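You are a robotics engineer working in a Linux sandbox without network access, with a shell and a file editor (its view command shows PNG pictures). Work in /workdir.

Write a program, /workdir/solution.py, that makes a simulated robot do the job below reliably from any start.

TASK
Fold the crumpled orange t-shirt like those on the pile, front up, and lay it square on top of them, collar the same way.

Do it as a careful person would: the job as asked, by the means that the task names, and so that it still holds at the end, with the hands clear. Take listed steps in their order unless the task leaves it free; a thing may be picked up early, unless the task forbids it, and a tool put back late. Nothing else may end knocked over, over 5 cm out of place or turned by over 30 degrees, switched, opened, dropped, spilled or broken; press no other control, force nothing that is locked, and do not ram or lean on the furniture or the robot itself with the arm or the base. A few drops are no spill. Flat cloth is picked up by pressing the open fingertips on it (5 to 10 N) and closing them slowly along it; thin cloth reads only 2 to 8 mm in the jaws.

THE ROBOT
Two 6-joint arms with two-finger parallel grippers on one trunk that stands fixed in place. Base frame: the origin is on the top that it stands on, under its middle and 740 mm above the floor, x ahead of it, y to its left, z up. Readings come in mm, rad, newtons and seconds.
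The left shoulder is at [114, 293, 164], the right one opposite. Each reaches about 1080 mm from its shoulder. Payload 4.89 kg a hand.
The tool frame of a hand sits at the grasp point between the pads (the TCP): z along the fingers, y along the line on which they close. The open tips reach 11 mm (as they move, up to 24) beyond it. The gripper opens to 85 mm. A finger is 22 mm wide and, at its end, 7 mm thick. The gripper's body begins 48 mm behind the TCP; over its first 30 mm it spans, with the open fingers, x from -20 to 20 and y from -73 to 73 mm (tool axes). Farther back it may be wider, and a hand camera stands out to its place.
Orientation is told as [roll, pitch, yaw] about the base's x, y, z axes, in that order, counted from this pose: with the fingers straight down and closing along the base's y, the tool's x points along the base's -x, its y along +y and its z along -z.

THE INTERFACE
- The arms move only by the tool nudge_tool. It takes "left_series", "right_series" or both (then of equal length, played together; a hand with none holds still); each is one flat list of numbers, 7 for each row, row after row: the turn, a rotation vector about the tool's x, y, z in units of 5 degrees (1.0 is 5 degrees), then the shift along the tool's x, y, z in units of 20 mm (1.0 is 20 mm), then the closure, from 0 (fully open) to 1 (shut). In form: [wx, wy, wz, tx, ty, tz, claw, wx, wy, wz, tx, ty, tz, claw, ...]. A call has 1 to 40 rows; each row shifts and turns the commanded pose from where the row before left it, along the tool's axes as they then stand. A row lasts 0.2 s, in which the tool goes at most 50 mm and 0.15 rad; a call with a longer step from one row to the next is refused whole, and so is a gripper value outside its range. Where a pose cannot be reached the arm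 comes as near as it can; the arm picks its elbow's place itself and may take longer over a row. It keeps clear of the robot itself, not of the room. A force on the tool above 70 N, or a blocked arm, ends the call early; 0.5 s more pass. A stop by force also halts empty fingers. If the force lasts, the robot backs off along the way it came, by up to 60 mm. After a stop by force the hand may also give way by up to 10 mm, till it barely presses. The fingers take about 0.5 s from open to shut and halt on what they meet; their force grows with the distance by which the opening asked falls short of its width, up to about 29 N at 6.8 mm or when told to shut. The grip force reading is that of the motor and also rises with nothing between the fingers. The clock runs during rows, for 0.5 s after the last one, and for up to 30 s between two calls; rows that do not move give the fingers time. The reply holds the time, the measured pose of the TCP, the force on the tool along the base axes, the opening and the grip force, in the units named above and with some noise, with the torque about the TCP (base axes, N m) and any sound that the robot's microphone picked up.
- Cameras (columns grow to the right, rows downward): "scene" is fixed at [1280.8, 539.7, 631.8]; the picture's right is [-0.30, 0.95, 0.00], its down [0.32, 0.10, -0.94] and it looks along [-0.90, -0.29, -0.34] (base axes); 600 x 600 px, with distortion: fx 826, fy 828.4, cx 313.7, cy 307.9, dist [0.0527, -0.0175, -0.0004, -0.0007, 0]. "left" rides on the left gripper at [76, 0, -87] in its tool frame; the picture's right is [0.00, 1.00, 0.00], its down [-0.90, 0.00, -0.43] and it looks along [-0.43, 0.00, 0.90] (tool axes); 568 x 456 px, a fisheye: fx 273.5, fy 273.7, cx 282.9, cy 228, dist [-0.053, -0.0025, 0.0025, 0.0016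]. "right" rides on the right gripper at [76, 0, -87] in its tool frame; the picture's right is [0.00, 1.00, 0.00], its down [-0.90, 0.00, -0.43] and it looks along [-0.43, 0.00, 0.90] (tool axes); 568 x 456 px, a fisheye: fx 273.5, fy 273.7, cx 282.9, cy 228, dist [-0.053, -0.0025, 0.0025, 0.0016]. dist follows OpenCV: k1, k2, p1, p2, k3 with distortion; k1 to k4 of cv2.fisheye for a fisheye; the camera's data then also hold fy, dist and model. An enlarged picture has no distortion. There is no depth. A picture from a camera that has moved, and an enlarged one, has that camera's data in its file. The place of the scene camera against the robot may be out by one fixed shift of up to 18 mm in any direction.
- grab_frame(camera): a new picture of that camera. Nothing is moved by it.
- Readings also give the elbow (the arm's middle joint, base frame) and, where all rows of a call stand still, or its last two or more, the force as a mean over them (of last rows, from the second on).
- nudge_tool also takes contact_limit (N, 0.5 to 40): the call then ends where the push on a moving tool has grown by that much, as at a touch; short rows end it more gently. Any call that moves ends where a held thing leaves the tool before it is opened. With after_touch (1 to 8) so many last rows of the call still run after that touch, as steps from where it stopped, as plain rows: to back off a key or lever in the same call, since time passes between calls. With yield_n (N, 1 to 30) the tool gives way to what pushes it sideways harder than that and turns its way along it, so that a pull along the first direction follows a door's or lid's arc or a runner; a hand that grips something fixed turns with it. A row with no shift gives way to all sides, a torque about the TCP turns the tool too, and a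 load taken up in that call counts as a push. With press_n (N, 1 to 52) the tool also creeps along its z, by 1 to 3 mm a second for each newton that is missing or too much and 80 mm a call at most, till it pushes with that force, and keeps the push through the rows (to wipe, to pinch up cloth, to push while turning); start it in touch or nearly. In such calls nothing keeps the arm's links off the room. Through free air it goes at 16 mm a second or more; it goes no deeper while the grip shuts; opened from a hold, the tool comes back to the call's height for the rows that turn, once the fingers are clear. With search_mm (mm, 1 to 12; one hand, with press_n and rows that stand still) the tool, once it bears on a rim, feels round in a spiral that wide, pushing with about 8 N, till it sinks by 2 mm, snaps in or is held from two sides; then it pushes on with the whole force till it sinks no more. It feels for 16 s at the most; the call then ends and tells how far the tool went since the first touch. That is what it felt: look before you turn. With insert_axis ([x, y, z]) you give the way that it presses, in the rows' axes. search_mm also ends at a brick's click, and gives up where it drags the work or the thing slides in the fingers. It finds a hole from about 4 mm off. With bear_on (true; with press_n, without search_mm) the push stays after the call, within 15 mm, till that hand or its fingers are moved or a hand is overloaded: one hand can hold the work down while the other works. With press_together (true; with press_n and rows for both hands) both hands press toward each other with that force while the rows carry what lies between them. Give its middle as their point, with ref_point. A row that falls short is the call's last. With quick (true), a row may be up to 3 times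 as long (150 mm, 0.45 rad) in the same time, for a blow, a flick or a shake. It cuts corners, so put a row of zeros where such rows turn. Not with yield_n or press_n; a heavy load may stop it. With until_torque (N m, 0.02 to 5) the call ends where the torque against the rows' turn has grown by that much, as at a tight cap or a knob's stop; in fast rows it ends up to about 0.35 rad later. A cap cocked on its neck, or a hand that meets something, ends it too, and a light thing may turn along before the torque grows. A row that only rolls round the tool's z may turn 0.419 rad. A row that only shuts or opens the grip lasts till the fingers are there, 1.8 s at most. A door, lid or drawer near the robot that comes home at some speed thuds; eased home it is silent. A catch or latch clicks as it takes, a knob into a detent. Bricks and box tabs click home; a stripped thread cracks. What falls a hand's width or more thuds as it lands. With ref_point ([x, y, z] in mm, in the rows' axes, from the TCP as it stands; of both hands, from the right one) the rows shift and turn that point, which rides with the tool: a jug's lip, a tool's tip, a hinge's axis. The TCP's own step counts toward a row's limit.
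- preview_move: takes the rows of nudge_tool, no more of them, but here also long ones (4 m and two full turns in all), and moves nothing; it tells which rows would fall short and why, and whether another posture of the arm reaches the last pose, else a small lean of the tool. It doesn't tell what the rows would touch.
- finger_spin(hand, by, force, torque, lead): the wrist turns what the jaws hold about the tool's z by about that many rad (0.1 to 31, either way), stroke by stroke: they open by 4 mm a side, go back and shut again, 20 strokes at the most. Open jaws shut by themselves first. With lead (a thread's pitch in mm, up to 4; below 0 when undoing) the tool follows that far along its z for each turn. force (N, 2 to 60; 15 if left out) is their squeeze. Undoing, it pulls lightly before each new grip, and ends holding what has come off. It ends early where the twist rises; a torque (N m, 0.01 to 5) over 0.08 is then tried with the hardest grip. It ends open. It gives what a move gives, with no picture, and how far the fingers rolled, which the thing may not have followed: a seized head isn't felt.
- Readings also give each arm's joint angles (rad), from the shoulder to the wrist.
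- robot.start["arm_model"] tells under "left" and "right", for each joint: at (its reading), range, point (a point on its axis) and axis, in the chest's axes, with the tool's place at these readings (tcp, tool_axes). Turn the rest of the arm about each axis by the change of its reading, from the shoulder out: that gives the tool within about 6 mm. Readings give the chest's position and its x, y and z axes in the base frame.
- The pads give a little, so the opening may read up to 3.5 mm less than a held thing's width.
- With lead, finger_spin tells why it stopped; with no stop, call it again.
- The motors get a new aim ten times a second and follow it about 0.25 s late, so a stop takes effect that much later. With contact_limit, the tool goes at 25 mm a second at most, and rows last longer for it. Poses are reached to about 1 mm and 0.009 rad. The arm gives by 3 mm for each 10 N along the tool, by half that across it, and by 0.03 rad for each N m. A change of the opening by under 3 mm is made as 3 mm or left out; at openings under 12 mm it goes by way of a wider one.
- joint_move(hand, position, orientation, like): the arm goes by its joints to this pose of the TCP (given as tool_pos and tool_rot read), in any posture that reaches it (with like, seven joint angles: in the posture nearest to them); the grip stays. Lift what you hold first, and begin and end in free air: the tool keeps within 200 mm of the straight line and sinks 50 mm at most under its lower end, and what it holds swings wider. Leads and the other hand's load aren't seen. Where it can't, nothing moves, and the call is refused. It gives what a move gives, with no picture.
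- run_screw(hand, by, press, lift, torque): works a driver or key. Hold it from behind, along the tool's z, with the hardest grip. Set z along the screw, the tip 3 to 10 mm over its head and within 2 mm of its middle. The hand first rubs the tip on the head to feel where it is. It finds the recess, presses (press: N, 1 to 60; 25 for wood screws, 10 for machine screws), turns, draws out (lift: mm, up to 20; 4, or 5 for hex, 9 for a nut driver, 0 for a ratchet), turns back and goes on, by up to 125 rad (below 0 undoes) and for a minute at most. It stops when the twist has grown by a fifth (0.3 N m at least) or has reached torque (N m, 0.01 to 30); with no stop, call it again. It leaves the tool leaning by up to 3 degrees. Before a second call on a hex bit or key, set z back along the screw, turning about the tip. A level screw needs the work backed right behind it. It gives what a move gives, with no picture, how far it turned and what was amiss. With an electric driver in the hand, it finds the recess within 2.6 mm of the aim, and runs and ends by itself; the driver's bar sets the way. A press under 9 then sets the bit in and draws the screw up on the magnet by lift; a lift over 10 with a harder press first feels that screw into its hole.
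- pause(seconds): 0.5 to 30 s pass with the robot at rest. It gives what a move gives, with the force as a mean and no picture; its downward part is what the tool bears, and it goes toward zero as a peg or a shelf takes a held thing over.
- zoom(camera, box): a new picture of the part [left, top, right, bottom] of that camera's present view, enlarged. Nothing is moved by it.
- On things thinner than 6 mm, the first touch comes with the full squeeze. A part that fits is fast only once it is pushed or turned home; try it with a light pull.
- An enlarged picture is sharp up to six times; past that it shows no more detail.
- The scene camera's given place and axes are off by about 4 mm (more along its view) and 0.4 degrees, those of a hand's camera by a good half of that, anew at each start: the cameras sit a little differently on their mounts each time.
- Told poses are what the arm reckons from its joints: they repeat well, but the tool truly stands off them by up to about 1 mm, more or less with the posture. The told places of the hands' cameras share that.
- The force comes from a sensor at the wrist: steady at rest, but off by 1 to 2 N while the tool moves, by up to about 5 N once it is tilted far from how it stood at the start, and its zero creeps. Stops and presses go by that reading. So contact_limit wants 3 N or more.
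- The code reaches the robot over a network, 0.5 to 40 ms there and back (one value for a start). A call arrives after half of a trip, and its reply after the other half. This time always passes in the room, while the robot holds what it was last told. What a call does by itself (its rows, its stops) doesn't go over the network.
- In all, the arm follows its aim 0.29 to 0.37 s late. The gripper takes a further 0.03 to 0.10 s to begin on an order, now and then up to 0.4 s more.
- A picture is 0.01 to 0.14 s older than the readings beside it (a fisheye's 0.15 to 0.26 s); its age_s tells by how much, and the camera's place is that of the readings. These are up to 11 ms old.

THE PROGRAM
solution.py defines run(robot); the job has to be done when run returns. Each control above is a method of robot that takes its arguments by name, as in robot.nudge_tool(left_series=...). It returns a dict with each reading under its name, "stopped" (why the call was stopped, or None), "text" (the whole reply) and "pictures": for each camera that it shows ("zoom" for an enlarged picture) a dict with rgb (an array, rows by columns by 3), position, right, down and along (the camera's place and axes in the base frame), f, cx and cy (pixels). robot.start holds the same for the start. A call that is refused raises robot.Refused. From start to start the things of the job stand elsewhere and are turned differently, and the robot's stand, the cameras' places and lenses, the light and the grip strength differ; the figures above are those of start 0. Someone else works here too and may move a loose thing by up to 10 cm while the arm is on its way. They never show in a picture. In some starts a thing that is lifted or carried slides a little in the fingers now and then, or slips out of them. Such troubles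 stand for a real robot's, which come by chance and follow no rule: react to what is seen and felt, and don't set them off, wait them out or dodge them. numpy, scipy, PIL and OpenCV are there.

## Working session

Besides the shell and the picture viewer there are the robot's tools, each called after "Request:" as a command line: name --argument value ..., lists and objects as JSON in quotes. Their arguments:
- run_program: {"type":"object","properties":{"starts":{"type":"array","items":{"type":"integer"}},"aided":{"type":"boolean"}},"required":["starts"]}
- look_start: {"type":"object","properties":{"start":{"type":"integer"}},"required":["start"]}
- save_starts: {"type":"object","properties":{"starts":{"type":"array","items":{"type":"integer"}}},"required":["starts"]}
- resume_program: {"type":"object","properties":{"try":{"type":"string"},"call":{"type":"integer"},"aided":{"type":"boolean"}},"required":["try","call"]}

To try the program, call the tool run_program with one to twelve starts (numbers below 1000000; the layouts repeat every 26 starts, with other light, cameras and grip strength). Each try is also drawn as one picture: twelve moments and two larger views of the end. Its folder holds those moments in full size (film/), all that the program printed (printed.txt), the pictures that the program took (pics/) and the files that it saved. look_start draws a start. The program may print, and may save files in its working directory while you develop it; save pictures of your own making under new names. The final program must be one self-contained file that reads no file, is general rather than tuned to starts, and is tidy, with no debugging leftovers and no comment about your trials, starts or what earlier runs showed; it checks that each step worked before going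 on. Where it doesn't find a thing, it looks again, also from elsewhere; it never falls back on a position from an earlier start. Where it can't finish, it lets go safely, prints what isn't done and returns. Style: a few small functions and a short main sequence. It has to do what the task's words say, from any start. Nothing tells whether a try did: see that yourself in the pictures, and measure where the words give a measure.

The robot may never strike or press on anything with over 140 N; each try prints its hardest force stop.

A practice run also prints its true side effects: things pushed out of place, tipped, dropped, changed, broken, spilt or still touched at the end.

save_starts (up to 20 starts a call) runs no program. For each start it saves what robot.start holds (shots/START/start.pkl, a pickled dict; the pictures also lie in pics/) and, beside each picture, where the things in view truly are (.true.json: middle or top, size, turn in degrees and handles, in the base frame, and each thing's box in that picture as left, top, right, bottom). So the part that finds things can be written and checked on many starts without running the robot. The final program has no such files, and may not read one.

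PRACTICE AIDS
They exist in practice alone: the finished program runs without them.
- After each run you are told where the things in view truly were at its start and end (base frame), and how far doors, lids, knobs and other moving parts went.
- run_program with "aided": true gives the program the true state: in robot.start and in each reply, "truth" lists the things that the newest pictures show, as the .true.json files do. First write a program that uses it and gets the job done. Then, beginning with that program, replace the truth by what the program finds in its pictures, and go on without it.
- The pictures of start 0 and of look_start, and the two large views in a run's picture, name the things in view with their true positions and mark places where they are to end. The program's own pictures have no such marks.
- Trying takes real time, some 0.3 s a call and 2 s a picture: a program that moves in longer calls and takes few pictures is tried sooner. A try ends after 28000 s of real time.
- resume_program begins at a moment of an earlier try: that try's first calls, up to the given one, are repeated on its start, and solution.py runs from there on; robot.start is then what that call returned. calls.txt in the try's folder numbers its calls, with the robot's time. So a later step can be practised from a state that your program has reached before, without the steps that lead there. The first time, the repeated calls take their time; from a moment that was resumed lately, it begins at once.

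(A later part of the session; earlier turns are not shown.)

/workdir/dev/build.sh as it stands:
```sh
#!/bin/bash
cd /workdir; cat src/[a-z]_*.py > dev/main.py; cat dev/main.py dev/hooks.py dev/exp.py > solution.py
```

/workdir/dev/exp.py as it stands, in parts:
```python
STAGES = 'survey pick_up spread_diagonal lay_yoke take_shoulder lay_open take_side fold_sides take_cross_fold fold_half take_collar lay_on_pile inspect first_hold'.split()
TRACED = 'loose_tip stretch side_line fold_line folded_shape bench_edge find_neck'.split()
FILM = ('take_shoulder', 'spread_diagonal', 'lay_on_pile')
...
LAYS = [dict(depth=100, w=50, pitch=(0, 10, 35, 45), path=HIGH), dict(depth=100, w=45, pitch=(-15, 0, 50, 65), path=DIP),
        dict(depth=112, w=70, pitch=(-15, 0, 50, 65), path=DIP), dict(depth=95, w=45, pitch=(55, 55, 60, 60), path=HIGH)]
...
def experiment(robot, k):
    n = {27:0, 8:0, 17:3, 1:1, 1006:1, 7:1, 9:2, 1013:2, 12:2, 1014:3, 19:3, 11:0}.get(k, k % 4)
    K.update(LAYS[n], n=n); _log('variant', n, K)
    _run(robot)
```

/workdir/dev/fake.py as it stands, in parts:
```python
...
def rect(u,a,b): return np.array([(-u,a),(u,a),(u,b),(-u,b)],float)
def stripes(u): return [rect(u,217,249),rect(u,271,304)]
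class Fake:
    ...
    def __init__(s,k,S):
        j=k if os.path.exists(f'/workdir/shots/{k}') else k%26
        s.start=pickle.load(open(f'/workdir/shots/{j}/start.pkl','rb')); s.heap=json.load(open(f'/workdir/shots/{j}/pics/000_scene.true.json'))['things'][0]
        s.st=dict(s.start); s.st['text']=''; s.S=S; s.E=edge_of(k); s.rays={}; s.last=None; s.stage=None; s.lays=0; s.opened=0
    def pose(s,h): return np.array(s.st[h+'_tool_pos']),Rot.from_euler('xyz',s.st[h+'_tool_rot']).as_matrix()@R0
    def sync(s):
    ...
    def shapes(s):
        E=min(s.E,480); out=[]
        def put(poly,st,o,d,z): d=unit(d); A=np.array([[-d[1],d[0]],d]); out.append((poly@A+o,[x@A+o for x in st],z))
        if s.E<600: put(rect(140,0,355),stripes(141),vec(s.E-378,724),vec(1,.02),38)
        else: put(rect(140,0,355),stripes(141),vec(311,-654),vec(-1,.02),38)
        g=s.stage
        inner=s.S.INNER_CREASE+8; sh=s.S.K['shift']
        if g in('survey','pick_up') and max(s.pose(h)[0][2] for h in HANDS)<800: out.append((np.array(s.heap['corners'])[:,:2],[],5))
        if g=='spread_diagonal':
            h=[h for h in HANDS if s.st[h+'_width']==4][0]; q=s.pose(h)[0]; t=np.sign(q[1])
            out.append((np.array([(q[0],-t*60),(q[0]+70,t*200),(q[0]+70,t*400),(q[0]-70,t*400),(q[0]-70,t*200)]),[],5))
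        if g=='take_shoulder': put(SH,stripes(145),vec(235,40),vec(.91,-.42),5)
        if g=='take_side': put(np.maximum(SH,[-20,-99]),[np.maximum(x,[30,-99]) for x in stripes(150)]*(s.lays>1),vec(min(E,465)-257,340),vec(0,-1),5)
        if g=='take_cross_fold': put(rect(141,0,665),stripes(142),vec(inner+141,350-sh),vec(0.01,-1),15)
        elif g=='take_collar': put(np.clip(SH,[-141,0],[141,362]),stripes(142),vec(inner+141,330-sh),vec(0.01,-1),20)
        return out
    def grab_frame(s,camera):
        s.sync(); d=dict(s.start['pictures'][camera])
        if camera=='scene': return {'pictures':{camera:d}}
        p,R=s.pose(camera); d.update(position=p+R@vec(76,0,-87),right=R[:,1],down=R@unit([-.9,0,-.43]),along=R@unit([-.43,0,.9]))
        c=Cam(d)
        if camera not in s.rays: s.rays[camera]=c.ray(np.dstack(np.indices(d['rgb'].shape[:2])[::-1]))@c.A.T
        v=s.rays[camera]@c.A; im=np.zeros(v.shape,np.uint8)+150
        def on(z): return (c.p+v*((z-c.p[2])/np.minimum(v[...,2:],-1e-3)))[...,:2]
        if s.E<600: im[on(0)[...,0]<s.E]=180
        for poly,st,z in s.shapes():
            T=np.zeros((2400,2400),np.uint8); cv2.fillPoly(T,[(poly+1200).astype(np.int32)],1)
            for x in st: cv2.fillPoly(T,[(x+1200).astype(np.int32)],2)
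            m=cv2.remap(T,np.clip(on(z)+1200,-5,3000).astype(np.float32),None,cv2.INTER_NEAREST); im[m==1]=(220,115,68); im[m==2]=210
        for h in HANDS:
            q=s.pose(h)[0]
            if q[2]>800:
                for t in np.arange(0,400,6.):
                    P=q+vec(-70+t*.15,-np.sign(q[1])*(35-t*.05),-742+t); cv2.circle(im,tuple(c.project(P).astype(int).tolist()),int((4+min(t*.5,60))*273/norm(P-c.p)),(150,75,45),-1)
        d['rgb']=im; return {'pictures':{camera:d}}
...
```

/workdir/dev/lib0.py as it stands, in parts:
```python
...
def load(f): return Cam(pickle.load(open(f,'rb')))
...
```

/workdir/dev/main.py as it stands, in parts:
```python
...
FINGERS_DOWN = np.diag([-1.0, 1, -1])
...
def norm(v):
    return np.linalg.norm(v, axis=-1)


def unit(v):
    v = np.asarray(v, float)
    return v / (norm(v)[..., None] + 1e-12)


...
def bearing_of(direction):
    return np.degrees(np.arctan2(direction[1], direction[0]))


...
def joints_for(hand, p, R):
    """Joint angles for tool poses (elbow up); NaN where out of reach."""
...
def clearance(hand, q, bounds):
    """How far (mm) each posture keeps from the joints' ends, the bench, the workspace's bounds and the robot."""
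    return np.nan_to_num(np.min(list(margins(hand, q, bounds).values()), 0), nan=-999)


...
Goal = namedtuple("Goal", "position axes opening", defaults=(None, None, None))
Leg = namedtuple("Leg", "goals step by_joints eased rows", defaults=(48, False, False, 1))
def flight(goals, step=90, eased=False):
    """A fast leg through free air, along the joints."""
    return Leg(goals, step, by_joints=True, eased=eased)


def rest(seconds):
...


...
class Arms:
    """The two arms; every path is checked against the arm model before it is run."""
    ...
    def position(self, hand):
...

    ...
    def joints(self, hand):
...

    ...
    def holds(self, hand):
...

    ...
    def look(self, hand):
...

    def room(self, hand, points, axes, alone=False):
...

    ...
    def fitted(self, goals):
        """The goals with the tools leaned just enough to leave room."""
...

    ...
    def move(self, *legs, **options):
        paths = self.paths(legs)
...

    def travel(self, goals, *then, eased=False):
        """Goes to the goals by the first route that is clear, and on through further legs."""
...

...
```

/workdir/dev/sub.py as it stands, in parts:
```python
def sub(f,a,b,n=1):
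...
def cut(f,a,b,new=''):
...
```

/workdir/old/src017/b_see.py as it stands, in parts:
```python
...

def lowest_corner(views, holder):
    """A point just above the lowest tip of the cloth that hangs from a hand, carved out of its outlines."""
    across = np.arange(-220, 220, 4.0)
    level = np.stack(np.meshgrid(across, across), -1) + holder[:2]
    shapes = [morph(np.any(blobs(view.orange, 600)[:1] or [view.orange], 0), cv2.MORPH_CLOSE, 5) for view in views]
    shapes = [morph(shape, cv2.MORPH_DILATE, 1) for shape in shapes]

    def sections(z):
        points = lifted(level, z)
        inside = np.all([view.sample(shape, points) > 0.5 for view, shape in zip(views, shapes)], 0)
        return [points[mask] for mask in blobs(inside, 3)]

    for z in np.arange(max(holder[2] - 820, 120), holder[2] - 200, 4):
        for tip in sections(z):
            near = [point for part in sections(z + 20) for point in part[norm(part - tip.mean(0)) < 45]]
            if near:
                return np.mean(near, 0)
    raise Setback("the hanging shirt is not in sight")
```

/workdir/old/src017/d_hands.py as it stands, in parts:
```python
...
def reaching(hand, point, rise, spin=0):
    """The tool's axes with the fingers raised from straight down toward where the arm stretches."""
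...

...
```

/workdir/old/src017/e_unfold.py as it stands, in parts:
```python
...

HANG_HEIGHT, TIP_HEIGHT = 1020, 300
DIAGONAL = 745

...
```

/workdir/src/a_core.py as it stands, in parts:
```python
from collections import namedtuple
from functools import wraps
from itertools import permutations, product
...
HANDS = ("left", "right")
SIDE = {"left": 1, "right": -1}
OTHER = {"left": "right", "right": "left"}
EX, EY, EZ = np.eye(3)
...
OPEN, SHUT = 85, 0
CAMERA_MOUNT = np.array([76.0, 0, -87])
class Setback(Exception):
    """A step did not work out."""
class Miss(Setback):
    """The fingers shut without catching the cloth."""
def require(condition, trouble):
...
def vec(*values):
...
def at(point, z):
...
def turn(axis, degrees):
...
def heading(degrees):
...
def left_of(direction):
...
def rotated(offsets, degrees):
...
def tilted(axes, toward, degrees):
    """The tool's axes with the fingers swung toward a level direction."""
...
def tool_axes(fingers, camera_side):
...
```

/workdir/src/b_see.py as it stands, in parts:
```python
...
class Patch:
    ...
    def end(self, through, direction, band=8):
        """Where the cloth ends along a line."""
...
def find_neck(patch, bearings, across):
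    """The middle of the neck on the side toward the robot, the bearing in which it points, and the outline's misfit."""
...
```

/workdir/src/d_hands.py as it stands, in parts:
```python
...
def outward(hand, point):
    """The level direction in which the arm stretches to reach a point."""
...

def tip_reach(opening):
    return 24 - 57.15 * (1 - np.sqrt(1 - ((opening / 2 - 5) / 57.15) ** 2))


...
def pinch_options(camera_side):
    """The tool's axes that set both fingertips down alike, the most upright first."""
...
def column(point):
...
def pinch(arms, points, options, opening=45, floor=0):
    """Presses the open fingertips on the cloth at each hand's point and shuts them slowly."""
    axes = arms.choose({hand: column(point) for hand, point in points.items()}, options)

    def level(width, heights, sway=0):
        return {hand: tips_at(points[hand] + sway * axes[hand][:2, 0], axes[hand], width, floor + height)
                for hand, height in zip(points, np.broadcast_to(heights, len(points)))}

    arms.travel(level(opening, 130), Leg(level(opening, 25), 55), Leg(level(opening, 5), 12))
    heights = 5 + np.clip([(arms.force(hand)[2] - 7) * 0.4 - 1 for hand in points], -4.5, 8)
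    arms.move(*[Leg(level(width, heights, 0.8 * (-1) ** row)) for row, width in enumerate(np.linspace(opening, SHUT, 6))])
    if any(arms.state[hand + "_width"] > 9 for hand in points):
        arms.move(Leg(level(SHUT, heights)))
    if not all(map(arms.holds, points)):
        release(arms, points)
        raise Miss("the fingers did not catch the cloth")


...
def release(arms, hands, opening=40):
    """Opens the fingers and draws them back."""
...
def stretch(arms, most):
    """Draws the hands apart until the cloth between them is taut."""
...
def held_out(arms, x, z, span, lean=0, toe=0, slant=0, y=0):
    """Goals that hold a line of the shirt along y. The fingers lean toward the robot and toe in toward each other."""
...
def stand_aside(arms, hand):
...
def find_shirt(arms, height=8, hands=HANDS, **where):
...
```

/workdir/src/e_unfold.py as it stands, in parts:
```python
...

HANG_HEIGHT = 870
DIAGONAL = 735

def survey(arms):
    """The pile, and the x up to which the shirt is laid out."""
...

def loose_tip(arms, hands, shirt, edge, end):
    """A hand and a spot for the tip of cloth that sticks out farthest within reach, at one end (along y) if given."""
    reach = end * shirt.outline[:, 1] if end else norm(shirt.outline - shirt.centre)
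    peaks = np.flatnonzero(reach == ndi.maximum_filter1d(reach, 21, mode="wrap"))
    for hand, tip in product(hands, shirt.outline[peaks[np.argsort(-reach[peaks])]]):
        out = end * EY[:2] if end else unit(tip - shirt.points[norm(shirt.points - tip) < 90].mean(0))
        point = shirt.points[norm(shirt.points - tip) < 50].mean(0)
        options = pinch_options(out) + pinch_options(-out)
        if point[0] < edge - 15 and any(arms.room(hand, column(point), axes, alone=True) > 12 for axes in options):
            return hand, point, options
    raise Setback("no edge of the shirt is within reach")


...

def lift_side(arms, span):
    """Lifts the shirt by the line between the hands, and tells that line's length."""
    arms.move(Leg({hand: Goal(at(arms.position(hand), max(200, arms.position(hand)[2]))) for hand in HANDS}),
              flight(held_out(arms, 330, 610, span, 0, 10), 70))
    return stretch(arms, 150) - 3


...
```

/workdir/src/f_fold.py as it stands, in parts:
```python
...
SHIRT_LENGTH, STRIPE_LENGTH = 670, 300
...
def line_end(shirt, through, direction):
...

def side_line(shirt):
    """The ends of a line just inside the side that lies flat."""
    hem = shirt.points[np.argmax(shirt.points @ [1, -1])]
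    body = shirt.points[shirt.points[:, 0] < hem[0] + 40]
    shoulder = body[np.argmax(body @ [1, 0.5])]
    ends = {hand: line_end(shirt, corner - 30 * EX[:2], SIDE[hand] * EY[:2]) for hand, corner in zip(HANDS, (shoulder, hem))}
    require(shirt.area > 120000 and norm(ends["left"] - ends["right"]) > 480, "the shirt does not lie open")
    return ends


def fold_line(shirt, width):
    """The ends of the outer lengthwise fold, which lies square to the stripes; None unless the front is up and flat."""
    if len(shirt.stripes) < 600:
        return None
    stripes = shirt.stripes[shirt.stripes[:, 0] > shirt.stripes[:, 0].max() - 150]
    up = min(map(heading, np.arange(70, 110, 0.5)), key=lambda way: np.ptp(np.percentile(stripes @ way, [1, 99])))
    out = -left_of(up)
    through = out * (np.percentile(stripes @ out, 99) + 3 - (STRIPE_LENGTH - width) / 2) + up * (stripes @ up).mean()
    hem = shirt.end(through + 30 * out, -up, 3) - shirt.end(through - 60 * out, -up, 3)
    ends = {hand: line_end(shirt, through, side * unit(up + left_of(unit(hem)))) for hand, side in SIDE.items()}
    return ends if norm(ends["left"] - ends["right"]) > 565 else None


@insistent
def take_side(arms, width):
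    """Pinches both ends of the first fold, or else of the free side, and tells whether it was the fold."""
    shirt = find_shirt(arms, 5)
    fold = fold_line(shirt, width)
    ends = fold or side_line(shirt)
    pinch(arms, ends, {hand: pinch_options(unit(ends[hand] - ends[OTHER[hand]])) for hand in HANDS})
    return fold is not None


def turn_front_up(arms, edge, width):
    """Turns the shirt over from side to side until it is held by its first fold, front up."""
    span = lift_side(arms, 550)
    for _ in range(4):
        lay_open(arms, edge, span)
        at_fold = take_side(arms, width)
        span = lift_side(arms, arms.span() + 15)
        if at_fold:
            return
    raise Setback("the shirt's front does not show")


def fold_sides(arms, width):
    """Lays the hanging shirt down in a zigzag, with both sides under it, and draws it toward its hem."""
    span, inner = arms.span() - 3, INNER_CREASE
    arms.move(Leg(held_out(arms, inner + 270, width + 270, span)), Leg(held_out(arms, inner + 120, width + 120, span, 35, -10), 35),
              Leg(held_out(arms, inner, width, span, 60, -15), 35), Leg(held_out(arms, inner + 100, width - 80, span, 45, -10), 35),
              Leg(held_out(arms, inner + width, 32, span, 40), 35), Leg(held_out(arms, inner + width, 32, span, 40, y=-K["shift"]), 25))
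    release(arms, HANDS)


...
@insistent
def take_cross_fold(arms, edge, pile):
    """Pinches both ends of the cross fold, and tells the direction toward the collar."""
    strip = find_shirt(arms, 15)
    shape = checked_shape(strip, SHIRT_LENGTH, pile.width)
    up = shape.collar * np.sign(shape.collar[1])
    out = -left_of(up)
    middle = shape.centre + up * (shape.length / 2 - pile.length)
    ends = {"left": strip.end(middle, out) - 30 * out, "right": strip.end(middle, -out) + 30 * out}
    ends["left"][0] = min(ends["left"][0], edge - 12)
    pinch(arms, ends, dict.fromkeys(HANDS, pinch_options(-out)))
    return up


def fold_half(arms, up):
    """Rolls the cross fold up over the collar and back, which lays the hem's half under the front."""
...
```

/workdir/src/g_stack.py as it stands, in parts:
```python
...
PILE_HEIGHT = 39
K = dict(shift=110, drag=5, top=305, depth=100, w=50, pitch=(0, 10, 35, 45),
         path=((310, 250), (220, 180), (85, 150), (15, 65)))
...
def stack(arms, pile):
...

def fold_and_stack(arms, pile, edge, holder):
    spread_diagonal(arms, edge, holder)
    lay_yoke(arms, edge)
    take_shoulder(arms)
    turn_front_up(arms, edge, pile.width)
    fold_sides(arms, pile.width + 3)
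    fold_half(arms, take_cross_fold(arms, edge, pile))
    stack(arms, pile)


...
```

```bash
cd /workdir && cat > /tmp/k2.py <<'EOF'
import sys,glob,pickle; sys.path.insert(0,'/workdir/dev')
from main import *
np.set_printoptions(suppress=True,precision=0,linewidth=200)
for r in sorted(glob.glob('/workdir/runs/01[17]_*')):
    fs=sorted(glob.glob(r+'/p*_right_take_lowest*'))[:3]; out=[]
    for f in fs:
        d=pickle.load(open(f,'rb')); t=d['truth']
        if not t: continue
        H1,H2,S2,S1=np.array(t['own_corners']); N=np.array(t['neck']); p,e=d['tcp']['left']; R=Rot.from_euler('xyz',e).as_matrix()@FINGERS_DOWN
        def off(P): 
            a=unit(H2-p); v=P-p; v=v-a*(v@a); return f'{bearing_of(v):5.0f}/{norm(v):3.0f}'
        out.append(f'N{off(N)} S2{off(S2)} H1{off(H1)} H2 {H2-p}')
    if out:
        q,e=d['tcp']['right']; Q=Rot.from_euler('xyz',e).as_matrix()@FINGERS_DOWN
        print(r[-13:],'z %.0f x'%bearing_of(R[:,2]),np.round(R[:,0]*10),'grasp %.0f'%bearing_of(Q[:,2]),'|',out[0],'|',out[-1])
EOF
python /tmp/k2.py; sed -n '/== take_lowest/,/stretch ->/p' runs/017_start1008/log.txt | cut -c1-170;  sed -n '/== take_lowest/,/== lay_yoke/p' runs/017_start17/log.txt | cut -c1-170 | tail -34
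```

```text
ns/011_start1 z -31 x [2. 5. 9.] grasp 65 | N   -5/ 99 S2  -27/180 H1  -35/ 64 H2 [ -62.   28. -746.] | N   -3/ 99 S2  -21/177 H1  -33/ 66 H2 [ -77.   35. -744.]
s/011_start10 z -31 x [2. 5. 9.] grasp 67 | N   -4/118 S2  -31/174 H1    7/100 H2 [ -85.   15. -739.] | N    1/119 S2  -25/176 H1   13/102 H2 [ -98.    7. -737.]
011_start1006 z -31 x [2. 5. 9.] grasp 64 | N  -17/113 S2   28/161 H1   71/ 63 H2 [ -79.   26. -714.] | N  -13/114 S2   32/162 H1   75/ 66 H2 [ -82.   10. -714.]
011_start1008 z -31 x [2. 5. 9.] grasp 59 | N  -12/ 81 S2  -50/153 H1  -46/ 48 H2 [ -23.   44. -743.] | N  -13/ 86 S2  -52/159 H1  -43/ 53 H2 [ -33.   46. -743.]
011_start1015 z -31 x [2. 5. 9.] grasp 64 | N  -24/106 S2  -55/182 H1  -23/ 80 H2 [ -66.   71. -731.] | N  -24/107 S2  -54/183 H1  -22/ 82 H2 [ -66.   68. -732.]
s/011_start14 z -31 x [-3. -4.  9.] grasp 54 | N   66/ 62 S2    3/102 H1  -32/ 71 H2 [ -51.  -40. -674.] | N   58/ 62 S2   -1/117 H1  -33/ 82 H2 [ -56.  -42. -674.]
s/011_start17 z -31 x [-3. -4.  9.] grasp 56 | N   28/ 61 S2  -18/124 H1  -58/ 74 H2 [ -40.  -19. -692.] | N   24/ 65 S2  -18/138 H1  -55/ 81 H2 [ -48.  -19. -693.]
s/011_start18 z -31 x [-3. -4.  9.] grasp 61 | N   18/ 97 S2  -51/111 H1   -6/ 75 H2 [ -45.   60. -712.] | N   17/ 99 S2  -49/122 H1   -8/ 79 H2 [ -54.   63. -712.]
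s/011_start26 z -31 x [-3. -4.  9.] grasp 55 | N   57/ 57 S2   -6/124 H1  -27/ 50 H2 [ -55.  -24. -678.] | N   49/ 58 S2   -9/137 H1  -28/ 59 H2 [ -60.  -25. -678.]
s/011_start27 z -31 x [2. 5. 9.] grasp 63 | N  -13/ 99 S2  -52/180 H1  -46/ 85 H2 [ -50.   58. -734.] | N  -11/103 S2  -51/177 H1  -40/ 86 H2 [ -59.   58. -733.]
ns/011_start8 z -31 x [-3. -4.  9.] grasp 57 | N   37/ 57 S2  -14/134 H1  -27/ 53 H2 [ -50.  -19. -678.] | N   35/ 58 S2  -12/144 H1  -25/ 60 H2 [ -58.  -22. -678.]
ns/017_start1 z -31 x [2. 5. 9.] grasp 66 | N  -17/ 98 S2  -22/148 H1  -16/ 70 H2 [ -80.   30. -743.] | N  -12/ 96 S2  -15/143 H1  -10/ 68 H2 [ -84.   21. -743.]
017_start1006 z -31 x [-3. -4.  9.] grasp 66 | N   -5/113 S2  -10/133 H1   14/109 H2 [ -92.   37. -750.] | N   -1/113 S2   -7/137 H1   18/111 H2 [ -90.   22. -751.]
017_start1008 z -31 x [2. 5. 9.] grasp 59 | N  -17/ 83 S2  -33/156 H1  -51/ 48 H2 [ -48.   49. -743.] | N  -17/ 85 S2  -34/163 H1  -48/ 50 H2 [ -47.   46. -744.]
017_start1013 z -31 x [2. 5. 9.] grasp 56 | N    1/ 83 S2   52/129 H1   -9/100 H2 [ -37.    6. -728.] | N   -0/ 81 S2   50/128 H1  -11/ 96 H2 [ -30.   -2. -728.]
s/017_start11 z -31 x [-3. -4.  9.] grasp 58 | N  -14/122 S2  -36/158 H1  -45/140 H2 [ -46.   73. -736.] | N  -17/120 S2  -40/155 H1  -48/138 H2 [ -40.   71. -737.]
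s/017_start17 z -31 x [2. 5. 9.] grasp 48 | N  -60/ 81 S2 -120/148 H1 -124/ 57 H2 [ 101.   93. -673.] | N  -61/ 77 S2 -123/147 H1 -131/ 58 H2 [ 115.   81. -672.]
s/017_start18 z -31 x [-3. -4.  9.] grasp 61 | N  -16/101 S2  -50/164 H1  -44/103 H2 [ -29.   97. -735.] | N  -16/101 S2  -51/163 H1  -44/103 H2 [ -33.   98. -734.]
s/017_start26 z -31 x [-3. -4.  9.] grasp 55 | N   57/ 55 S2   -5/134 H1   28/ 49 H2 [ -60.  -26. -675.] | N   50/ 56 S2  -11/141 H1   20/ 54 H2 [ -61.  -28. -676.]
s/017_start27 z -31 x [2. 5. 9.] grasp 60 | N  -26/103 S2  -52/192 H1  -47/ 81 H2 [ -72.   74. -731.] | N  -28/102 S2  -55/193 H1  -50/ 81 H2 [ -61.   72. -732.]
ns/017_start7 z -31 x [2. 5. 9.] grasp 58 | N  -38/129 S2  -42/130 H1   -7/130 H2 [ -54.   87. -674.] | N  -37/127 S2  -43/129 H1   -7/128 H2 [ -43.   84. -676.]
ns/017_start8 z -31 x [2. 5. 9.] grasp 59 | N   -9/ 87 S2  -56/142 H1  -46/ 55 H2 [ -28.   43. -744.] | N  -12/ 92 S2  -57/150 H1  -47/ 62 H2 [ -38.   39. -744.]
ns/017_start9 z -31 x [-3. -4.  9.] grasp 65 | N   -5/105 S2  -15/116 H1  -16/ 59 H2 [ -76.   39. -751.] | N   -1/106 S2  -10/119 H1   -8/ 61 H2 [ -76.   22. -752.]
== take_lowest_corner
  #19 mv2 t=32.1 r=777 R[444 -76 333] F[-1.9 -1.5 -0.4] w85.2 
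  #20 p08 right
  #21 mv3 t=33.4 r=819 R[ 337 -120  333] F[-0.6 -1.4  0. ] w85.2 
  #22 p09 right
  lowest_corner -> [250.9 167.3 297.1]
  #23 mv11 t=36.5 r=913 R[196  73 261] F[-0.7 -1.4  0.4] w85.2 
  #24 p10 right
  lowest_corner -> [252.7 161.7 297.1]
  #25 mv4 t=38.1 r=957 R[252 162 297] F[-1.1 -2.   0.2] w85.2 
  #26 mv3 t=40.1 r=1006 R[252 162 306] F[-1.5 -1.5  0.2] w2.4 
  #27 mv14 t=43.6 r=1332 L[299 362 619] F[-0.1 -1.7  0.9] w6.4 R[ 301 -363  620] F[ 0.1  0.5 -1.4] w2.4 
  #28 mv14 t=46.6 r=1499 L[299 402 619] F[-0.2 -3.8 -0.4] w6.0 R[ 302 -403  619] F[ 0.3  2.9 -1.5] w2.8 stopped in row 13 (right hand): the force on the tool changed by a
  stretch -> 805.7
  #34 mv5 t=50.8 r=1699 R[390 191 368] F[ 4.1 -6.9  2.9] w85.3 
  #35 mv3 t=52.1 r=1739 R[390 192 377] F[ 3.4 -6.5  3.2] w29.2 
  #36 mv3 t=53.4 r=1786 R[322  92 304] F[ 3.5 -7.3  3.6] w85.3 
  #37 mv12 t=56.5 r=1899 R[441 -73 334] F[ 2.7 -2.7  1.7] w85.3 
  #38 p14 right
  #39 mv3 t=58.1 r=1964 R[ 335 -117  334] F[ 3.3 -3.6  2.3] w85.3 
  #40 p15 right
  lowest_corner -> [394.3 179.7 368.1]
  #41 mv12 t=61.5 r=2070 R[324  97 305] F[ 4.5 -6.3  3. ] w85.3 
  #42 p16 right
  lowest_corner -> [392.9 187.2 368.1]
  #43 mv5 t=63.4 r=2136 R[393 188 367] F[ 3.8 -6.5  2.8] w85.3 
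  #44 mv3 t=65.7 r=2206 R[392 187 378] F[ 3.8 -6.9  3. ] w2.4 
  #45 mv15 t=69.5 r=2400 L[300 330 620] F[-0.9 -1.9 -1. ] w4.4 R[ 301 -329  622] F[ 0.9  1.3 -0.3] w2.4 
  #46 mv14 t=72.6 r=2507 L[300 369 620] F[-0.9 -4.1 -0.1] w4.4 R[ 300 -369  620] F[0.9 3.7 0.1] w2.4 stopped in row 12 (left hand): the force on the tool changed by as mu
  stretch -> 737.7
  #47 mv7 t=74.7 r=2596 L[311 386 717] F[-0.9 -0.5 -0.5] w39.4 
  #48 mv5 t=76.4 r=2634 L[451 428 421] F[0.  0.1 0.1] w85.3 
  #49 mv27 t=82.5 r=2757 L[441  75 332] F[-3.1  0.6  0.1] w85.3 R[ 300 -122 1021] F[ 3.6 -6.2  1. ] w2.4 
== take_lowest_corner
  #50 mv2 t=83.6 r=2776 L[441  71 334] F[-3.   0.1  0.4] w85.3 
  #51 p17 left [[367, -53, 563], [338, -88, 1024], [313, -98, 482], [377, -146, 238], [246, -88, 333]] 1032.0
  #52 mv3 t=84.9 r=2807 L[334 116 333] F[-2.6 -0.4  0.2] w85.3 
  #53 p18 left [[359, -54, 561], [337, -88, 1025], [312, -106, 482], [383, -150, 238], [240, -105, 333]] 1031.0
  lowest_corner -> [ 362.3 -177.7 257.4]
  #54 mv11 t=88.0 r=2874 L[294 -92 222] F[-2.9  0.8 -0.7] w85.3 
  #55 p19 left [[352, -51, 562], [337, -88, 1025], [313, -107, 482], [393, -137, 239], [241, -120, 333]] 1031.0
  lowest_corner -> [ 373.3 -116.9 265.4]
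  #56 mv4 t=89.7 r=2910 L[ 374 -117  266] F[-3.1  0.7 -0.3] w85.3 
  #57 mv3 t=91.6 r=2952 L[ 373 -117  274] F[-3.1  1.2 -1.1] w7.5 
  #58 mv15 t=95.4 r=3071 L[300 380 620] F[-0.9 -2.  -0.9] w3.1 R[ 300 -379  620] F[0.5 0.6 0. ] w2.4 
  #59 mv14 t=98.0 r=3116 L[301 411 619] F[-1.  -4.3 -0.6] w3.1 R[ 301 -410  619] F[ 1.1  3.9 -0.7] w2.4 stopped in row 10 (right hand): the force on the tool changed by a
  stretch -> 820.9
== lay_yoke
```

```bash
cd /workdir && mkdir -p old/src018 && cp src/*.py dev/exp.py old/src018/ && python - <<'EOF'
import sys,re; sys.path.insert(0,'/workdir/dev')
from sub import *
old=open('/workdir/old/src017/b_see.py').read(); i=old.index('def lowest_corner')
s=open('/workdir/src/b_see.py').read().rstrip()+'\n\n\n'+old[i:]; open('/workdir/src/b_see.py','w').write(s)
f='src/d_hands.py'
sub(f,'def tip_reach','''def reaching(hand, point, rise, swing, spin=0):
    """The tool's axes with the fingers raised from straight down toward where the arm stretches, and swung outward."""
    out = outward(hand, point)
    return turn(EZ, swing * SIDE[hand]) @ tilted(turn(EZ, spin * SIDE[hand]) @ tool_axes(-EZ, -out), out, rise)


def tip_reach''')
cut(f,"    arms.move(*[Leg(level(width, heights, 0.8","    if not all(map(arms.holds, points))",'''    with suppress(Setback):
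        arms.move(*[Leg(level(width, heights, 0.8 * (-1) ** row)) for row, width in enumerate(np.linspace(opening, SHUT, 6))])
        if any(arms.state[hand + "_width"] > 9 for hand in points):
            arms.move(Leg(level(SHUT, heights)))
''')
sub('src/a_core.py',"from functools","from contextlib import suppress\nfrom functools")
f='src/e_unfold.py'
sub(f,"HANG_HEIGHT = 870\nDIAGONAL = 735","HANG_HEIGHT, TIP_HEIGHT = 1020, 300\nDIAGONAL = 705")
cut(f,'def loose_tip','def lift_side','''def loose_tip(arms, shirt, edge):
    """A hand and a spot for the tip of cloth that sticks out farthest within reach."""
    reach = norm(shirt.outline - shirt.centre)
    peaks = np.flatnonzero(reach == ndi.maximum_filter1d(reach, 21, mode="wrap"))
    for tip, hand in product(shirt.outline[peaks[np.argsort(-reach[peaks])]], ("right", "left")):
        out = unit(tip - shirt.points[norm(shirt.points - tip) < 90].mean(0))
        point = shirt.points[norm(shirt.points - tip) < 50].mean(0)
        options = pinch_options(out) + pinch_options(-out)
        if point[0] < edge - 15 and any(arms.room(hand, column(point), axes, alone=True) > 12 for axes in options):
            return hand, point, options
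    raise Setback("no edge of the shirt is within reach")


@insistent
def pick_up(arms, edge):
    """Pinches a loose tip of the shirt, and tells which hand has it."""
    hand, point, options = loose_tip(arms, find_shirt(arms), edge)
    stand_aside(arms, OTHER[hand])
    pinch(arms, {hand: point}, {hand: options}, K["first"])
    return hand


def watch_pose(hand, axis, bearing):
    """The free hand's pose that has its camera level and aimed at a vertical line."""
    direction = at(heading(-SIDE[hand] * bearing), 0)
    axes = tool_axes(direction - 0.45 * EZ, -EZ)
    return Goal(at(axis, TIP_HEIGHT) - 350 * direction - axes @ CAMERA_MOUNT, axes, OPEN)


def hang(arms, hand, edge):
    """Lifts the shirt until it hangs free and still."""
    point = vec(np.clip(edge - 70, 290, 330), SIDE[hand] * 140, HANG_HEIGHT)
    if arms.position(hand)[2] < 170:
        arms.move(Leg(arms.fitted({hand: Goal(at(arms.position(hand), 180), arms.axes(hand))})))
    goal = Goal(point, reaching(hand, point, 95, K["swing"], 150 * np.sign(arms.joints(hand)[0, 5])))
    arms.travel({hand: goal}, flight({OTHER[hand]: watch_pose(OTHER[hand], point, 126)}), rest(1.6), eased=True)
    require(arms.holds(hand), "the shirt slipped out of the hand")


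@insistent
def take_lowest_corner(arms, hand):
    top, views = arms.position(OTHER[hand]), []
    for bearing in (126, 98):
        arms.travel({hand: watch_pose(hand, top, bearing)}, rest(0.2))
        views.append(arms.look(hand))
    point = lowest_corner(views, top)
    options = [reaching(hand, point, rise, swing) for rise in (100, 85, 70, 55) for swing in (15, 30, 0, 45, -15, -30, 60, -45)]
    axes = max(options, key=lambda a: min(arms.room(hand, [point, point - 110 * a[:, 2] - 45 * EZ], a), 15))
    ready = {hand: Goal(point - 110 * axes[:, 2] - 45 * EZ, axes, OPEN)}
    arms.travel(ready, rest(0.4))
    point = lowest_corner(views + [arms.look(hand)], top)
    arms.move(Leg({hand: Goal(point - 30 * axes[:, 2] - 45 * EZ)}, 40), Leg({hand: Goal(point)}, 30))
    arms.move(Leg({hand: Goal(point + 3 * EZ, None, SHUT)}), Leg({hand: Goal(point + 9 * EZ)}, rows=2))
    if arms.state[hand + "_width"] > 9:
        arms.move(Leg({hand: Goal()}, rows=2))
    if not arms.holds(hand):
        arms.move(Leg(ready))
        raise Miss("the fingers did not catch the hanging corner")


def keep_one_hold(arms, keeper="right"):
    """Leaves the shirt to one hand, if any holds it, and tells which."""
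    for hand in (keeper, OTHER[keeper]):
        if arms.holds(hand):
            release(arms, [OTHER[hand]])
            stand_aside(arms, OTHER[hand])
            return hand
    return None


def spread_diagonal(arms, holder, edge):
    """Takes the lowest corner, hand after hand, until two opposite ones are held; tells the hand that it last hung from."""
    for _ in range(4):
        hang(arms, holder, edge)
        take_lowest_corner(arms, OTHER[holder])
        span = arms.span()
        arms.travel(held_out(arms, 300, 620, span - 100, 10, 15), Leg(held_out(arms, 300, 620, span + 10, 10, 15)))
        if stretch(arms, 110) > DIAGONAL:
            return holder
        holder = keep_one_hold(arms, OTHER[holder])
    raise Setback("the shirt does not come untangled")


def lay_yoke(arms, hand, edge):
    """Lays the shoulders down, and the hand lets go of its sleeve; the other keeps the hem's corner up."""
    span = arms.span() - 4
    slope = dict(span=span, toe=15, slant=-0.45 * span * SIDE[hand], y=50 * SIDE[hand])
    arms.move(Leg(held_out(arms, 160, 300, lean=40, **slope)), rest(0.4), Leg(held_out(arms, min(edge - 40, 400), 50, **slope), 35))
    release(arms, [hand])


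@insistent
def take_shoulder(arms, hand):
    """Takes the shoulder on the side whose hem the other hand holds."""
    side, shirt = SIDE[hand], find_shirt(arms, 5, [hand], x=340, y=130, z=400)
    neck, bearing, misfit = find_neck(shirt, side * np.arange(138, 172, 2), side * np.arange(0, 180, 4))
    require(misfit < 5.5 and neck[0] < arms.position(OTHER[hand])[0] - 20 and -60 < side * neck[1] < 170,
            "the shoulders do not lie open")
    point = neck + rotated(vec(-66, side * 214), bearing)
    pinch(arms, {hand: point}, {hand: pinch_options(heading(bearing + 15 * side))})
    arms.move(Leg(arms.fitted({hand: Goal(at(point, 440) + 110 * side * EY, arms.axes(hand))})))


''')
f='src/f_fold.py'
sub(f,"def side_line(shirt):","def side_line(shirt, collar_hand):")
sub(f,"shirt.points @ [1, -1]","shirt.points @ [1, -SIDE[collar_hand]]")
sub(f,"""    shoulder = body[np.argmax(body @ [1, 0.5])]
    ends = {hand: line_end(shirt, corner - 30 * EX[:2], SIDE[hand] * EY[:2]) for hand, corner in zip(HANDS, (shoulder, hem))}
""","""    corners = {collar_hand: body[np.argmax(body @ [1, SIDE[collar_hand] / 2])], OTHER[collar_hand]: hem}
    ends = {hand: line_end(shirt, corners[hand] - vec(30, 0), vec(0, side)) for hand, side in SIDE.items()}
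""")
sub(f,"def fold_line(shirt, width):","def fold_line(shirt, collar_hand, width):")
cut(f,"    up = min(map(heading","    return ends if","""    along = min(map(heading, np.arange(70, 110, 0.5)), key=lambda way: np.ptp(np.percentile(stripes @ way, [1, 99])))
    out, down = -left_of(along), -SIDE[collar_hand] * along
    through = out * (np.percentile(stripes @ out, 99) + 3 - (STRIPE_LENGTH - width) / 2) + along * (stripes @ along).mean()
    hem = shirt.end(through + 30 * out, down, 3) - shirt.end(through - 60 * out, down, 3)
    ends = {hand: line_end(shirt, through, side * unit(along + left_of(unit(hem)))) for hand, side in SIDE.items()}
""")
sub(f,"def take_side(arms, width):","def take_side(arms, collar_hand, width):")
sub(f,"= fold_line(shirt, width)","= fold_line(shirt, collar_hand, width)")
sub(f,"or side_line(shirt)","or side_line(shirt, collar_hand)")
sub(f,"def turn_front_up(arms, edge, width):","def turn_front_up(arms, collar_hand, edge, width):")
sub(f,"= take_side(arms, width)","= take_side(arms, collar_hand, width)")
sub(f,"def fold_sides(arms, width):","def fold_sides(arms, collar_hand, width):")
sub(f,'y=-K["shift"]','y=-K["shift"] * SIDE[collar_hand]')
sub(f,"def take_cross_fold(arms, edge, pile):","def take_cross_fold(arms, collar_hand, edge, pile):")
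cut(f,"    up = shape.collar * np.sign","    pinch(arms, ends, dict.from","""    along = shape.collar * np.sign(shape.collar[1])
    up, out = SIDE[collar_hand] * along, -left_of(along)
    middle = shape.centre + up * (shape.length / 2 - pile.length)
    ends = {collar_hand: strip.end(middle, out) - 30 * out, OTHER[collar_hand]: strip.end(middle, -out) + 30 * out}
    ends[collar_hand][0] = min(ends[collar_hand][0], edge - 12)
""")
f='src/g_stack.py'
sub(f,"top=305, ","top=305, swing=35, first=60, ")
cut(f,"def fold_and_stack","",'''def fold_and_stack(arms, pile, edge):
    hand = spread_diagonal(arms, keep_one_hold(arms) or pick_up(arms, edge), edge)
    lay_yoke(arms, hand, edge)
    take_shoulder(arms, hand)
    turn_front_up(arms, hand, edge, pile.width)
    fold_sides(arms, hand, pile.width + 3)
    fold_half(arms, take_cross_fold(arms, hand, edge, pile))
    stack(arms, pile)


def run(robot):
    arms = Arms(robot)
    pile, edge = survey(arms)
    for attempt in range(K.get("attempts", 2)):
        try:
            fold_and_stack(arms, pile, edge)
            return
        except Setback as trouble:
            print("Starting again:", trouble)
            if arms.state["time"] > K.get("late", 80):
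                return
''')
f='dev/fake.py'
cut(f,"        if g=='spread_diagonal':","        return out","""        t=1 if s.collar=='left' else -1
        if g=='take_shoulder': put(SH,stripes(145),vec(235,40*t),vec(.91,-.42*t),5)
        if g=='take_side': put(np.maximum(SH,[-20,-99])*[t,1],[np.maximum(x,[30,-99])*[t,1] for x in stripes(150)]*(s.lays>(t>0)),vec(min(E,465)-257,340*t),vec(0,-t),5)
        if g=='take_cross_fold': put(rect(141,0,665),stripes(142),vec(inner+141,t*(350-sh)),vec(0.01,-t),15)
        elif g=='take_collar': put(np.clip(SH,[-141,0],[141,362]),stripes(142),vec(inner+141,t*(330-sh)),vec(0.01,-t),20)
""")
sub(f,"s.opened=0\n    def pose","s.opened=0; s.collar='right'; s.rng=np.random.default_rng(k); s.off=s.rng.uniform([50,-35,675],[110,35,752])\n    def pose")
sub(f,"                    P=q+vec(-70+t*.15,-np.sign(q[1])*(35-t*.05),-742+t);","                    s.collar=h; z=s.pose(h)[1][:,2]*[1,1,0]; P=q-z*s.off[0]*(1-t/500)+np.cross(z,[0,0,1])*s.off[1]+vec(0,0,t-s.off[2]);")
f='dev/exp.py'
sub(f," first_hold'","'")
sub(f,"'loose_tip ","'lowest_corner ")
sub(f,"K.update(LAYS[n], n=n)","K.update(LAYS[n], n=n, swing=0 if k in (8, 7, 12) else 35, first=70 if k in (27, 1006, 9, 1014) else 55)")
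EOF
bash dev/build.sh; time python dev/fake.py 27 8 17 1 1006 7 9 1013 12 1014 19 11 23 4 2>&1 | cut -c1-330
```

```text
27 465 inspect END 180.0
8 410 inspect END 178.6
Starting again: an arm has no room for a move
Starting again: an arm has no room for a move
17 465 spread_diagonal END 47.2   !! an arm has no room for a move ('left', 'joint', -38, '0/4', array([238.4, -30.9, 262.8]), array([ 0.4,  0.6,  2.5, -1.3,  0.5,  0.4])) ('between', np.float64(287.9616081094823))   !! an arm has no room for a move ('left', 'joint', -38, '0/4', array([238.4, -30.9, 262.8]), array([ 0.4,  0.6,  
1 465 inspect END 179.0
1006 410 inspect END 178.2
7 465 inspect END 178.0
Starting again: an arm has no room for a move
Starting again: an arm has no room for a move
9 465 spread_diagonal END 47.0   !! an arm has no room for a move ('left', 'joint', -41, '0/4', array([236.3, -38.4, 258.8]), array([ 0.4,  0.6,  2.4, -1.3,  0.5,  0.3])) ('between', np.float64(282.44449191847275))   !! an arm has no room for a move ('left', 'joint', -41, '0/4', array([236.3, -38.4, 258.8]), array([ 0.4,  0.6,  
Starting again: an arm has no room for a move
Starting again: an arm has no room for a move
1013 410 spread_diagonal END 47.0   !! an arm has no room for a move ('left', 'joint', -41, '1/4', array([246.7, -61.4, 261.8]), array([0.5, 0.6, 2.4, 4.9, 0.6, 0.3])) ('between', np.float64(295.4612767449187))   !! an arm has no room for a move ('left', 'joint', -41, '1/4', array([246.7, -61.4, 261.8]), array([0.5, 0.6, 2.4, 4.
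12 410 inspect END 177.4
1014 410 inspect END 178.2
19 365 inspect END 177.4
11 685 inspect END 183.4   !! a place is out of reach   !! a place is out of reach
Starting again: an arm has no room for a move
Starting again: an arm has no room for a move
23 685 spread_diagonal END 44.0   !! an arm has no room for a move ('left', 'mast', -4, '2/5', array([ 223. , -112.3,  305.8]), array([ 1.2,  0.5,  2.2,  4.5,  2. , -0.1])) ('between', np.float64(203.26493178372))   !! an arm has no room for a move ('left', 'mast', -4, '2/5', array([ 223. , -112.3,  305.8]), array([ 1.2,  0.5,  
Starting again: an arm has no room for a move
Starting again: an arm has no room for a move
4 315 spread_diagonal END 48.0   !! an arm has no room for a move ('left', 'joint', -45, '1/4', array([195.4, -97. , 237.8]), array([0.6, 0.7, 2.3, 4.9, 0.6, 0.3])) ('between', np.float64(257.522244110009))   !! an arm has no room for a move ('left', 'joint', -45, '1/4', array([195.4, -97. , 237.8]), array([0.6, 0.7, 2.3, 4.9, 0
real	0m42.648s
user	0m41.504s
sys	0m1.910s
```

```bash
cd /workdir && cat > /tmp/k3.py <<'EOF'
import sys,glob,pickle; sys.path.insert(0,'/workdir/dev')
from main import *
np.set_printoptions(suppress=True,precision=1,linewidth=200)
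B=[-255,660]
for x in (290,330):
  for y in (140,180,220,260):
    p=vec(x,-y,1020); print(x,y,[round(clearance('right',joints_for('right',p,reaching('right',p,95,s,150)),B)[0]) for s in (0,20,35,50)], [round(clearance('left',joints_for('left',*watch_pose('left',p,b)[:2]),B)[0]) for b in (126,98)])
for z in (285,365):
 for x in (170,210,260):
  for y in (-100,-150,-200,-260):
    p=vec(x,y,z); rows=[]
    for rise in (100,85,70,55,40):
        r=[]
        for s in (-15,0,15,30,45):
            a=reaching('left',p,rise,s); P=np.linspace(p,p-110*a[:,2]-45*EZ,5); q=joints_for('left',P,[a]*5); r.append('%3d%s'%(max(-9,clearance('left',q,B).min()),'*' if q[0,3]>3 else ' '))
        rows.append(''.join(r))
    print(p,'|'.join(rows))
EOF
python /tmp/k3.py
```

```text
290 140 [83, 46, 23, -999] [52, 57]
290 180 [71, 41, 1, -999] [52, 55]
290 220 [64, 34, -22, -999] [52, 52]
290 260 [64, 29, -999, -999] [52, 58]
330 140 [83, 51, 27, -999] [12, 68]
330 180 [83, 46, 22, -999] [12, 56]
330 220 [83, 41, 3, -999] [12, 52]
330 260 [83, 36, -14, -999] [12, 56]
[ 170. -100.  285.]  -9* -9* -9* -9* -9*| -9*  3* 14* -9* -9*| -2* 29* 31* -9* -9*| -3* 48* 45* -9* -9 | 25  51  56  10  -9 
[ 170. -150.  285.]  -9* -9* -9* -9* -9*| 24* 27* -3* -9* -9*| 48* 65* 10* -9* -9*| 53* 78* 26* -9* -9 | 65  78  48  11  -9 
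[ 170. -200.  285.]  -9* -9* -9* -9* -9*| 45* 14* -9* -9* -9*| 93* 50* -4* -9* -9*| 92* 67* 16* -9* -9 | 89  83  45   4  -9 
[ 170. -260.  285.]  -9* -9* -9* -9* -9*| 44* 14* -9* -9* -9*| 94* 38* -9* -9* -8*| 92* 57*  0* -9  -9 | 89  81  37  11  22 
[ 210. -100.  285.]  -9* -9* -9* -9* -9*| -9* 13* 27* -9* -9*|  7* 37* 46* -9* -9*|  6* 49* 60* -6* -9 | 30  52  73  40  13 
[ 210. -150.  285.]  -9* -9* -9* -9* -9*| 35* 33*  6* -9* -9*| 57* 80* 31* -9* -9*| 61* 81* 47* -9* -9 | 70  81  74  36   6 
[ 210. -200.  285.]  -9* -9* -9* -9* -9*| 66* 25* -9* -9* -9*| 94* 70*  8* -9* -9*| 92* 83* 33* -9  -9 | 89  83  63  26  15 
[ 210. -260.  285.]  -8* -9* -9* -6* -9*| 58* 14* -9* -9* -7*| 94* 56* -9* -9*  0*| 92* 77* 17* -9   2 | 89  83  63  39  49 
[ 260. -100.  285.]  -9* -9* -9* -9* -9*| -6* 29* 26* -9* -9*| 23* 51* 63* -9* -9*| 25* 56* 69* 17* -9 | 43  58  74  66  44 
[ 260. -150.  285.]  -9* -9* -9* -9* -9*| 53* 50* 17* -9* -9*| 72* 83* 43* -9* -9*| 76* 83* 67*  8* -9 | 81  83  74  59  43 
[ 260. -200.  285.]  -9* -9* -9* -9* -9*| 80* 40* -4* -9* -8*| 94* 83* 23* -9* -9*| 92* 83* 52* -1  -8 | 89  83  74  59  56 
[ 260. -260.  285.]   1* -9* -9*  0* -9*| 79* 19* -9* -7* -6*| 93* 78*  2* -9* 20*| 92* 83* 43* 10  32 | 89  83  75  68  61 
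[ 170. -100.  365.]  -9* -9*  8* -9* -9*| -9* 25* 33* -9* -9*| -9* 41* 48* -7* -9 | -9  30  59   2  -9 | 18  45  73  30   6 
[ 170. -150.  365.]  -9*  3* -9* -9* -9*| 44* 67*  9* -9* -9*| 36* 73* 28* -9* -9 | 27  59  44  -9  -9 | 55  70  68  29   1 
[ 170. -200.  365.]  14* 29* -9* -9* -9*| 90* 52* -9* -9* -9*| 86* 68* 12* -9* -9 | 68  83  34  -9  -9 | 85  83  62  23   2 
[ 170. -260.  365.]  44*  0* -9* -3* -9*| 90* 38* -9* -9* -7*| 94* 56* -9* -9* -9 | 92  76  16  -9  -9 | 89  83  57  30  34 
[ 210. -100.  365.]  -9* -9* 18* -9* -9*|  0* 34* 45* -9* -9*| -9* 41* 62* -8* -9 | -9  28  69   8  -9 | 21  44  73  60  33 
[ 210. -150.  365.]  -9*  9* -8* -9* -9*| 54* 73* 20* -9* -9*| 46* 75* 45* -9* -9 | 32  59  64   2  -9 | 59  71  74  53  25 
[ 210. -200.  365.]  19* 28* -9* -9* -9*| 90* 71* -2* -9* -8*| 94* 83* 25* -9* -9 | 73  83  50  -3  -9 | 89  83  74  45  33 
[ 210. -260.  365.]  55* -3* -9* -2* -9*| 90* 55* -9* -9* -7*| 94* 74*  0* -9*  2 | 92  83  35  -7   7 | 89  83  75  58  60 
[ 260. -100.  365.]  -9* -9* 21* -9* -9*| 17* 49* 50* -9* -9*|  2* 48* 63* -7* -9 | -3  31  69  36   4 | 32  48  73  66  59 
[ 260. -150.  365.]  -3* 17*  3* -9* -9*| 70* 73* 31* -9* -9*| 65* 83* 58* -9* -9 | 45  64  70  27  -4 | 69  77  74  67  59 
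[ 260. -200.  365.]  28* 30* -9* -9* -9*| 90* 73*  9* -9* -8*| 94* 83* 38* -9* -9 | 85  83  69  18   7 | 89  83  74  68  60 
[ 260. -260.  365.]  62*  3* -9*  0* -9*| 90* 74* -7* -9* -6*| 93* 83* 21* -9* 20 | 92  83  63  28  43 | 89  83  75  68  61 
```

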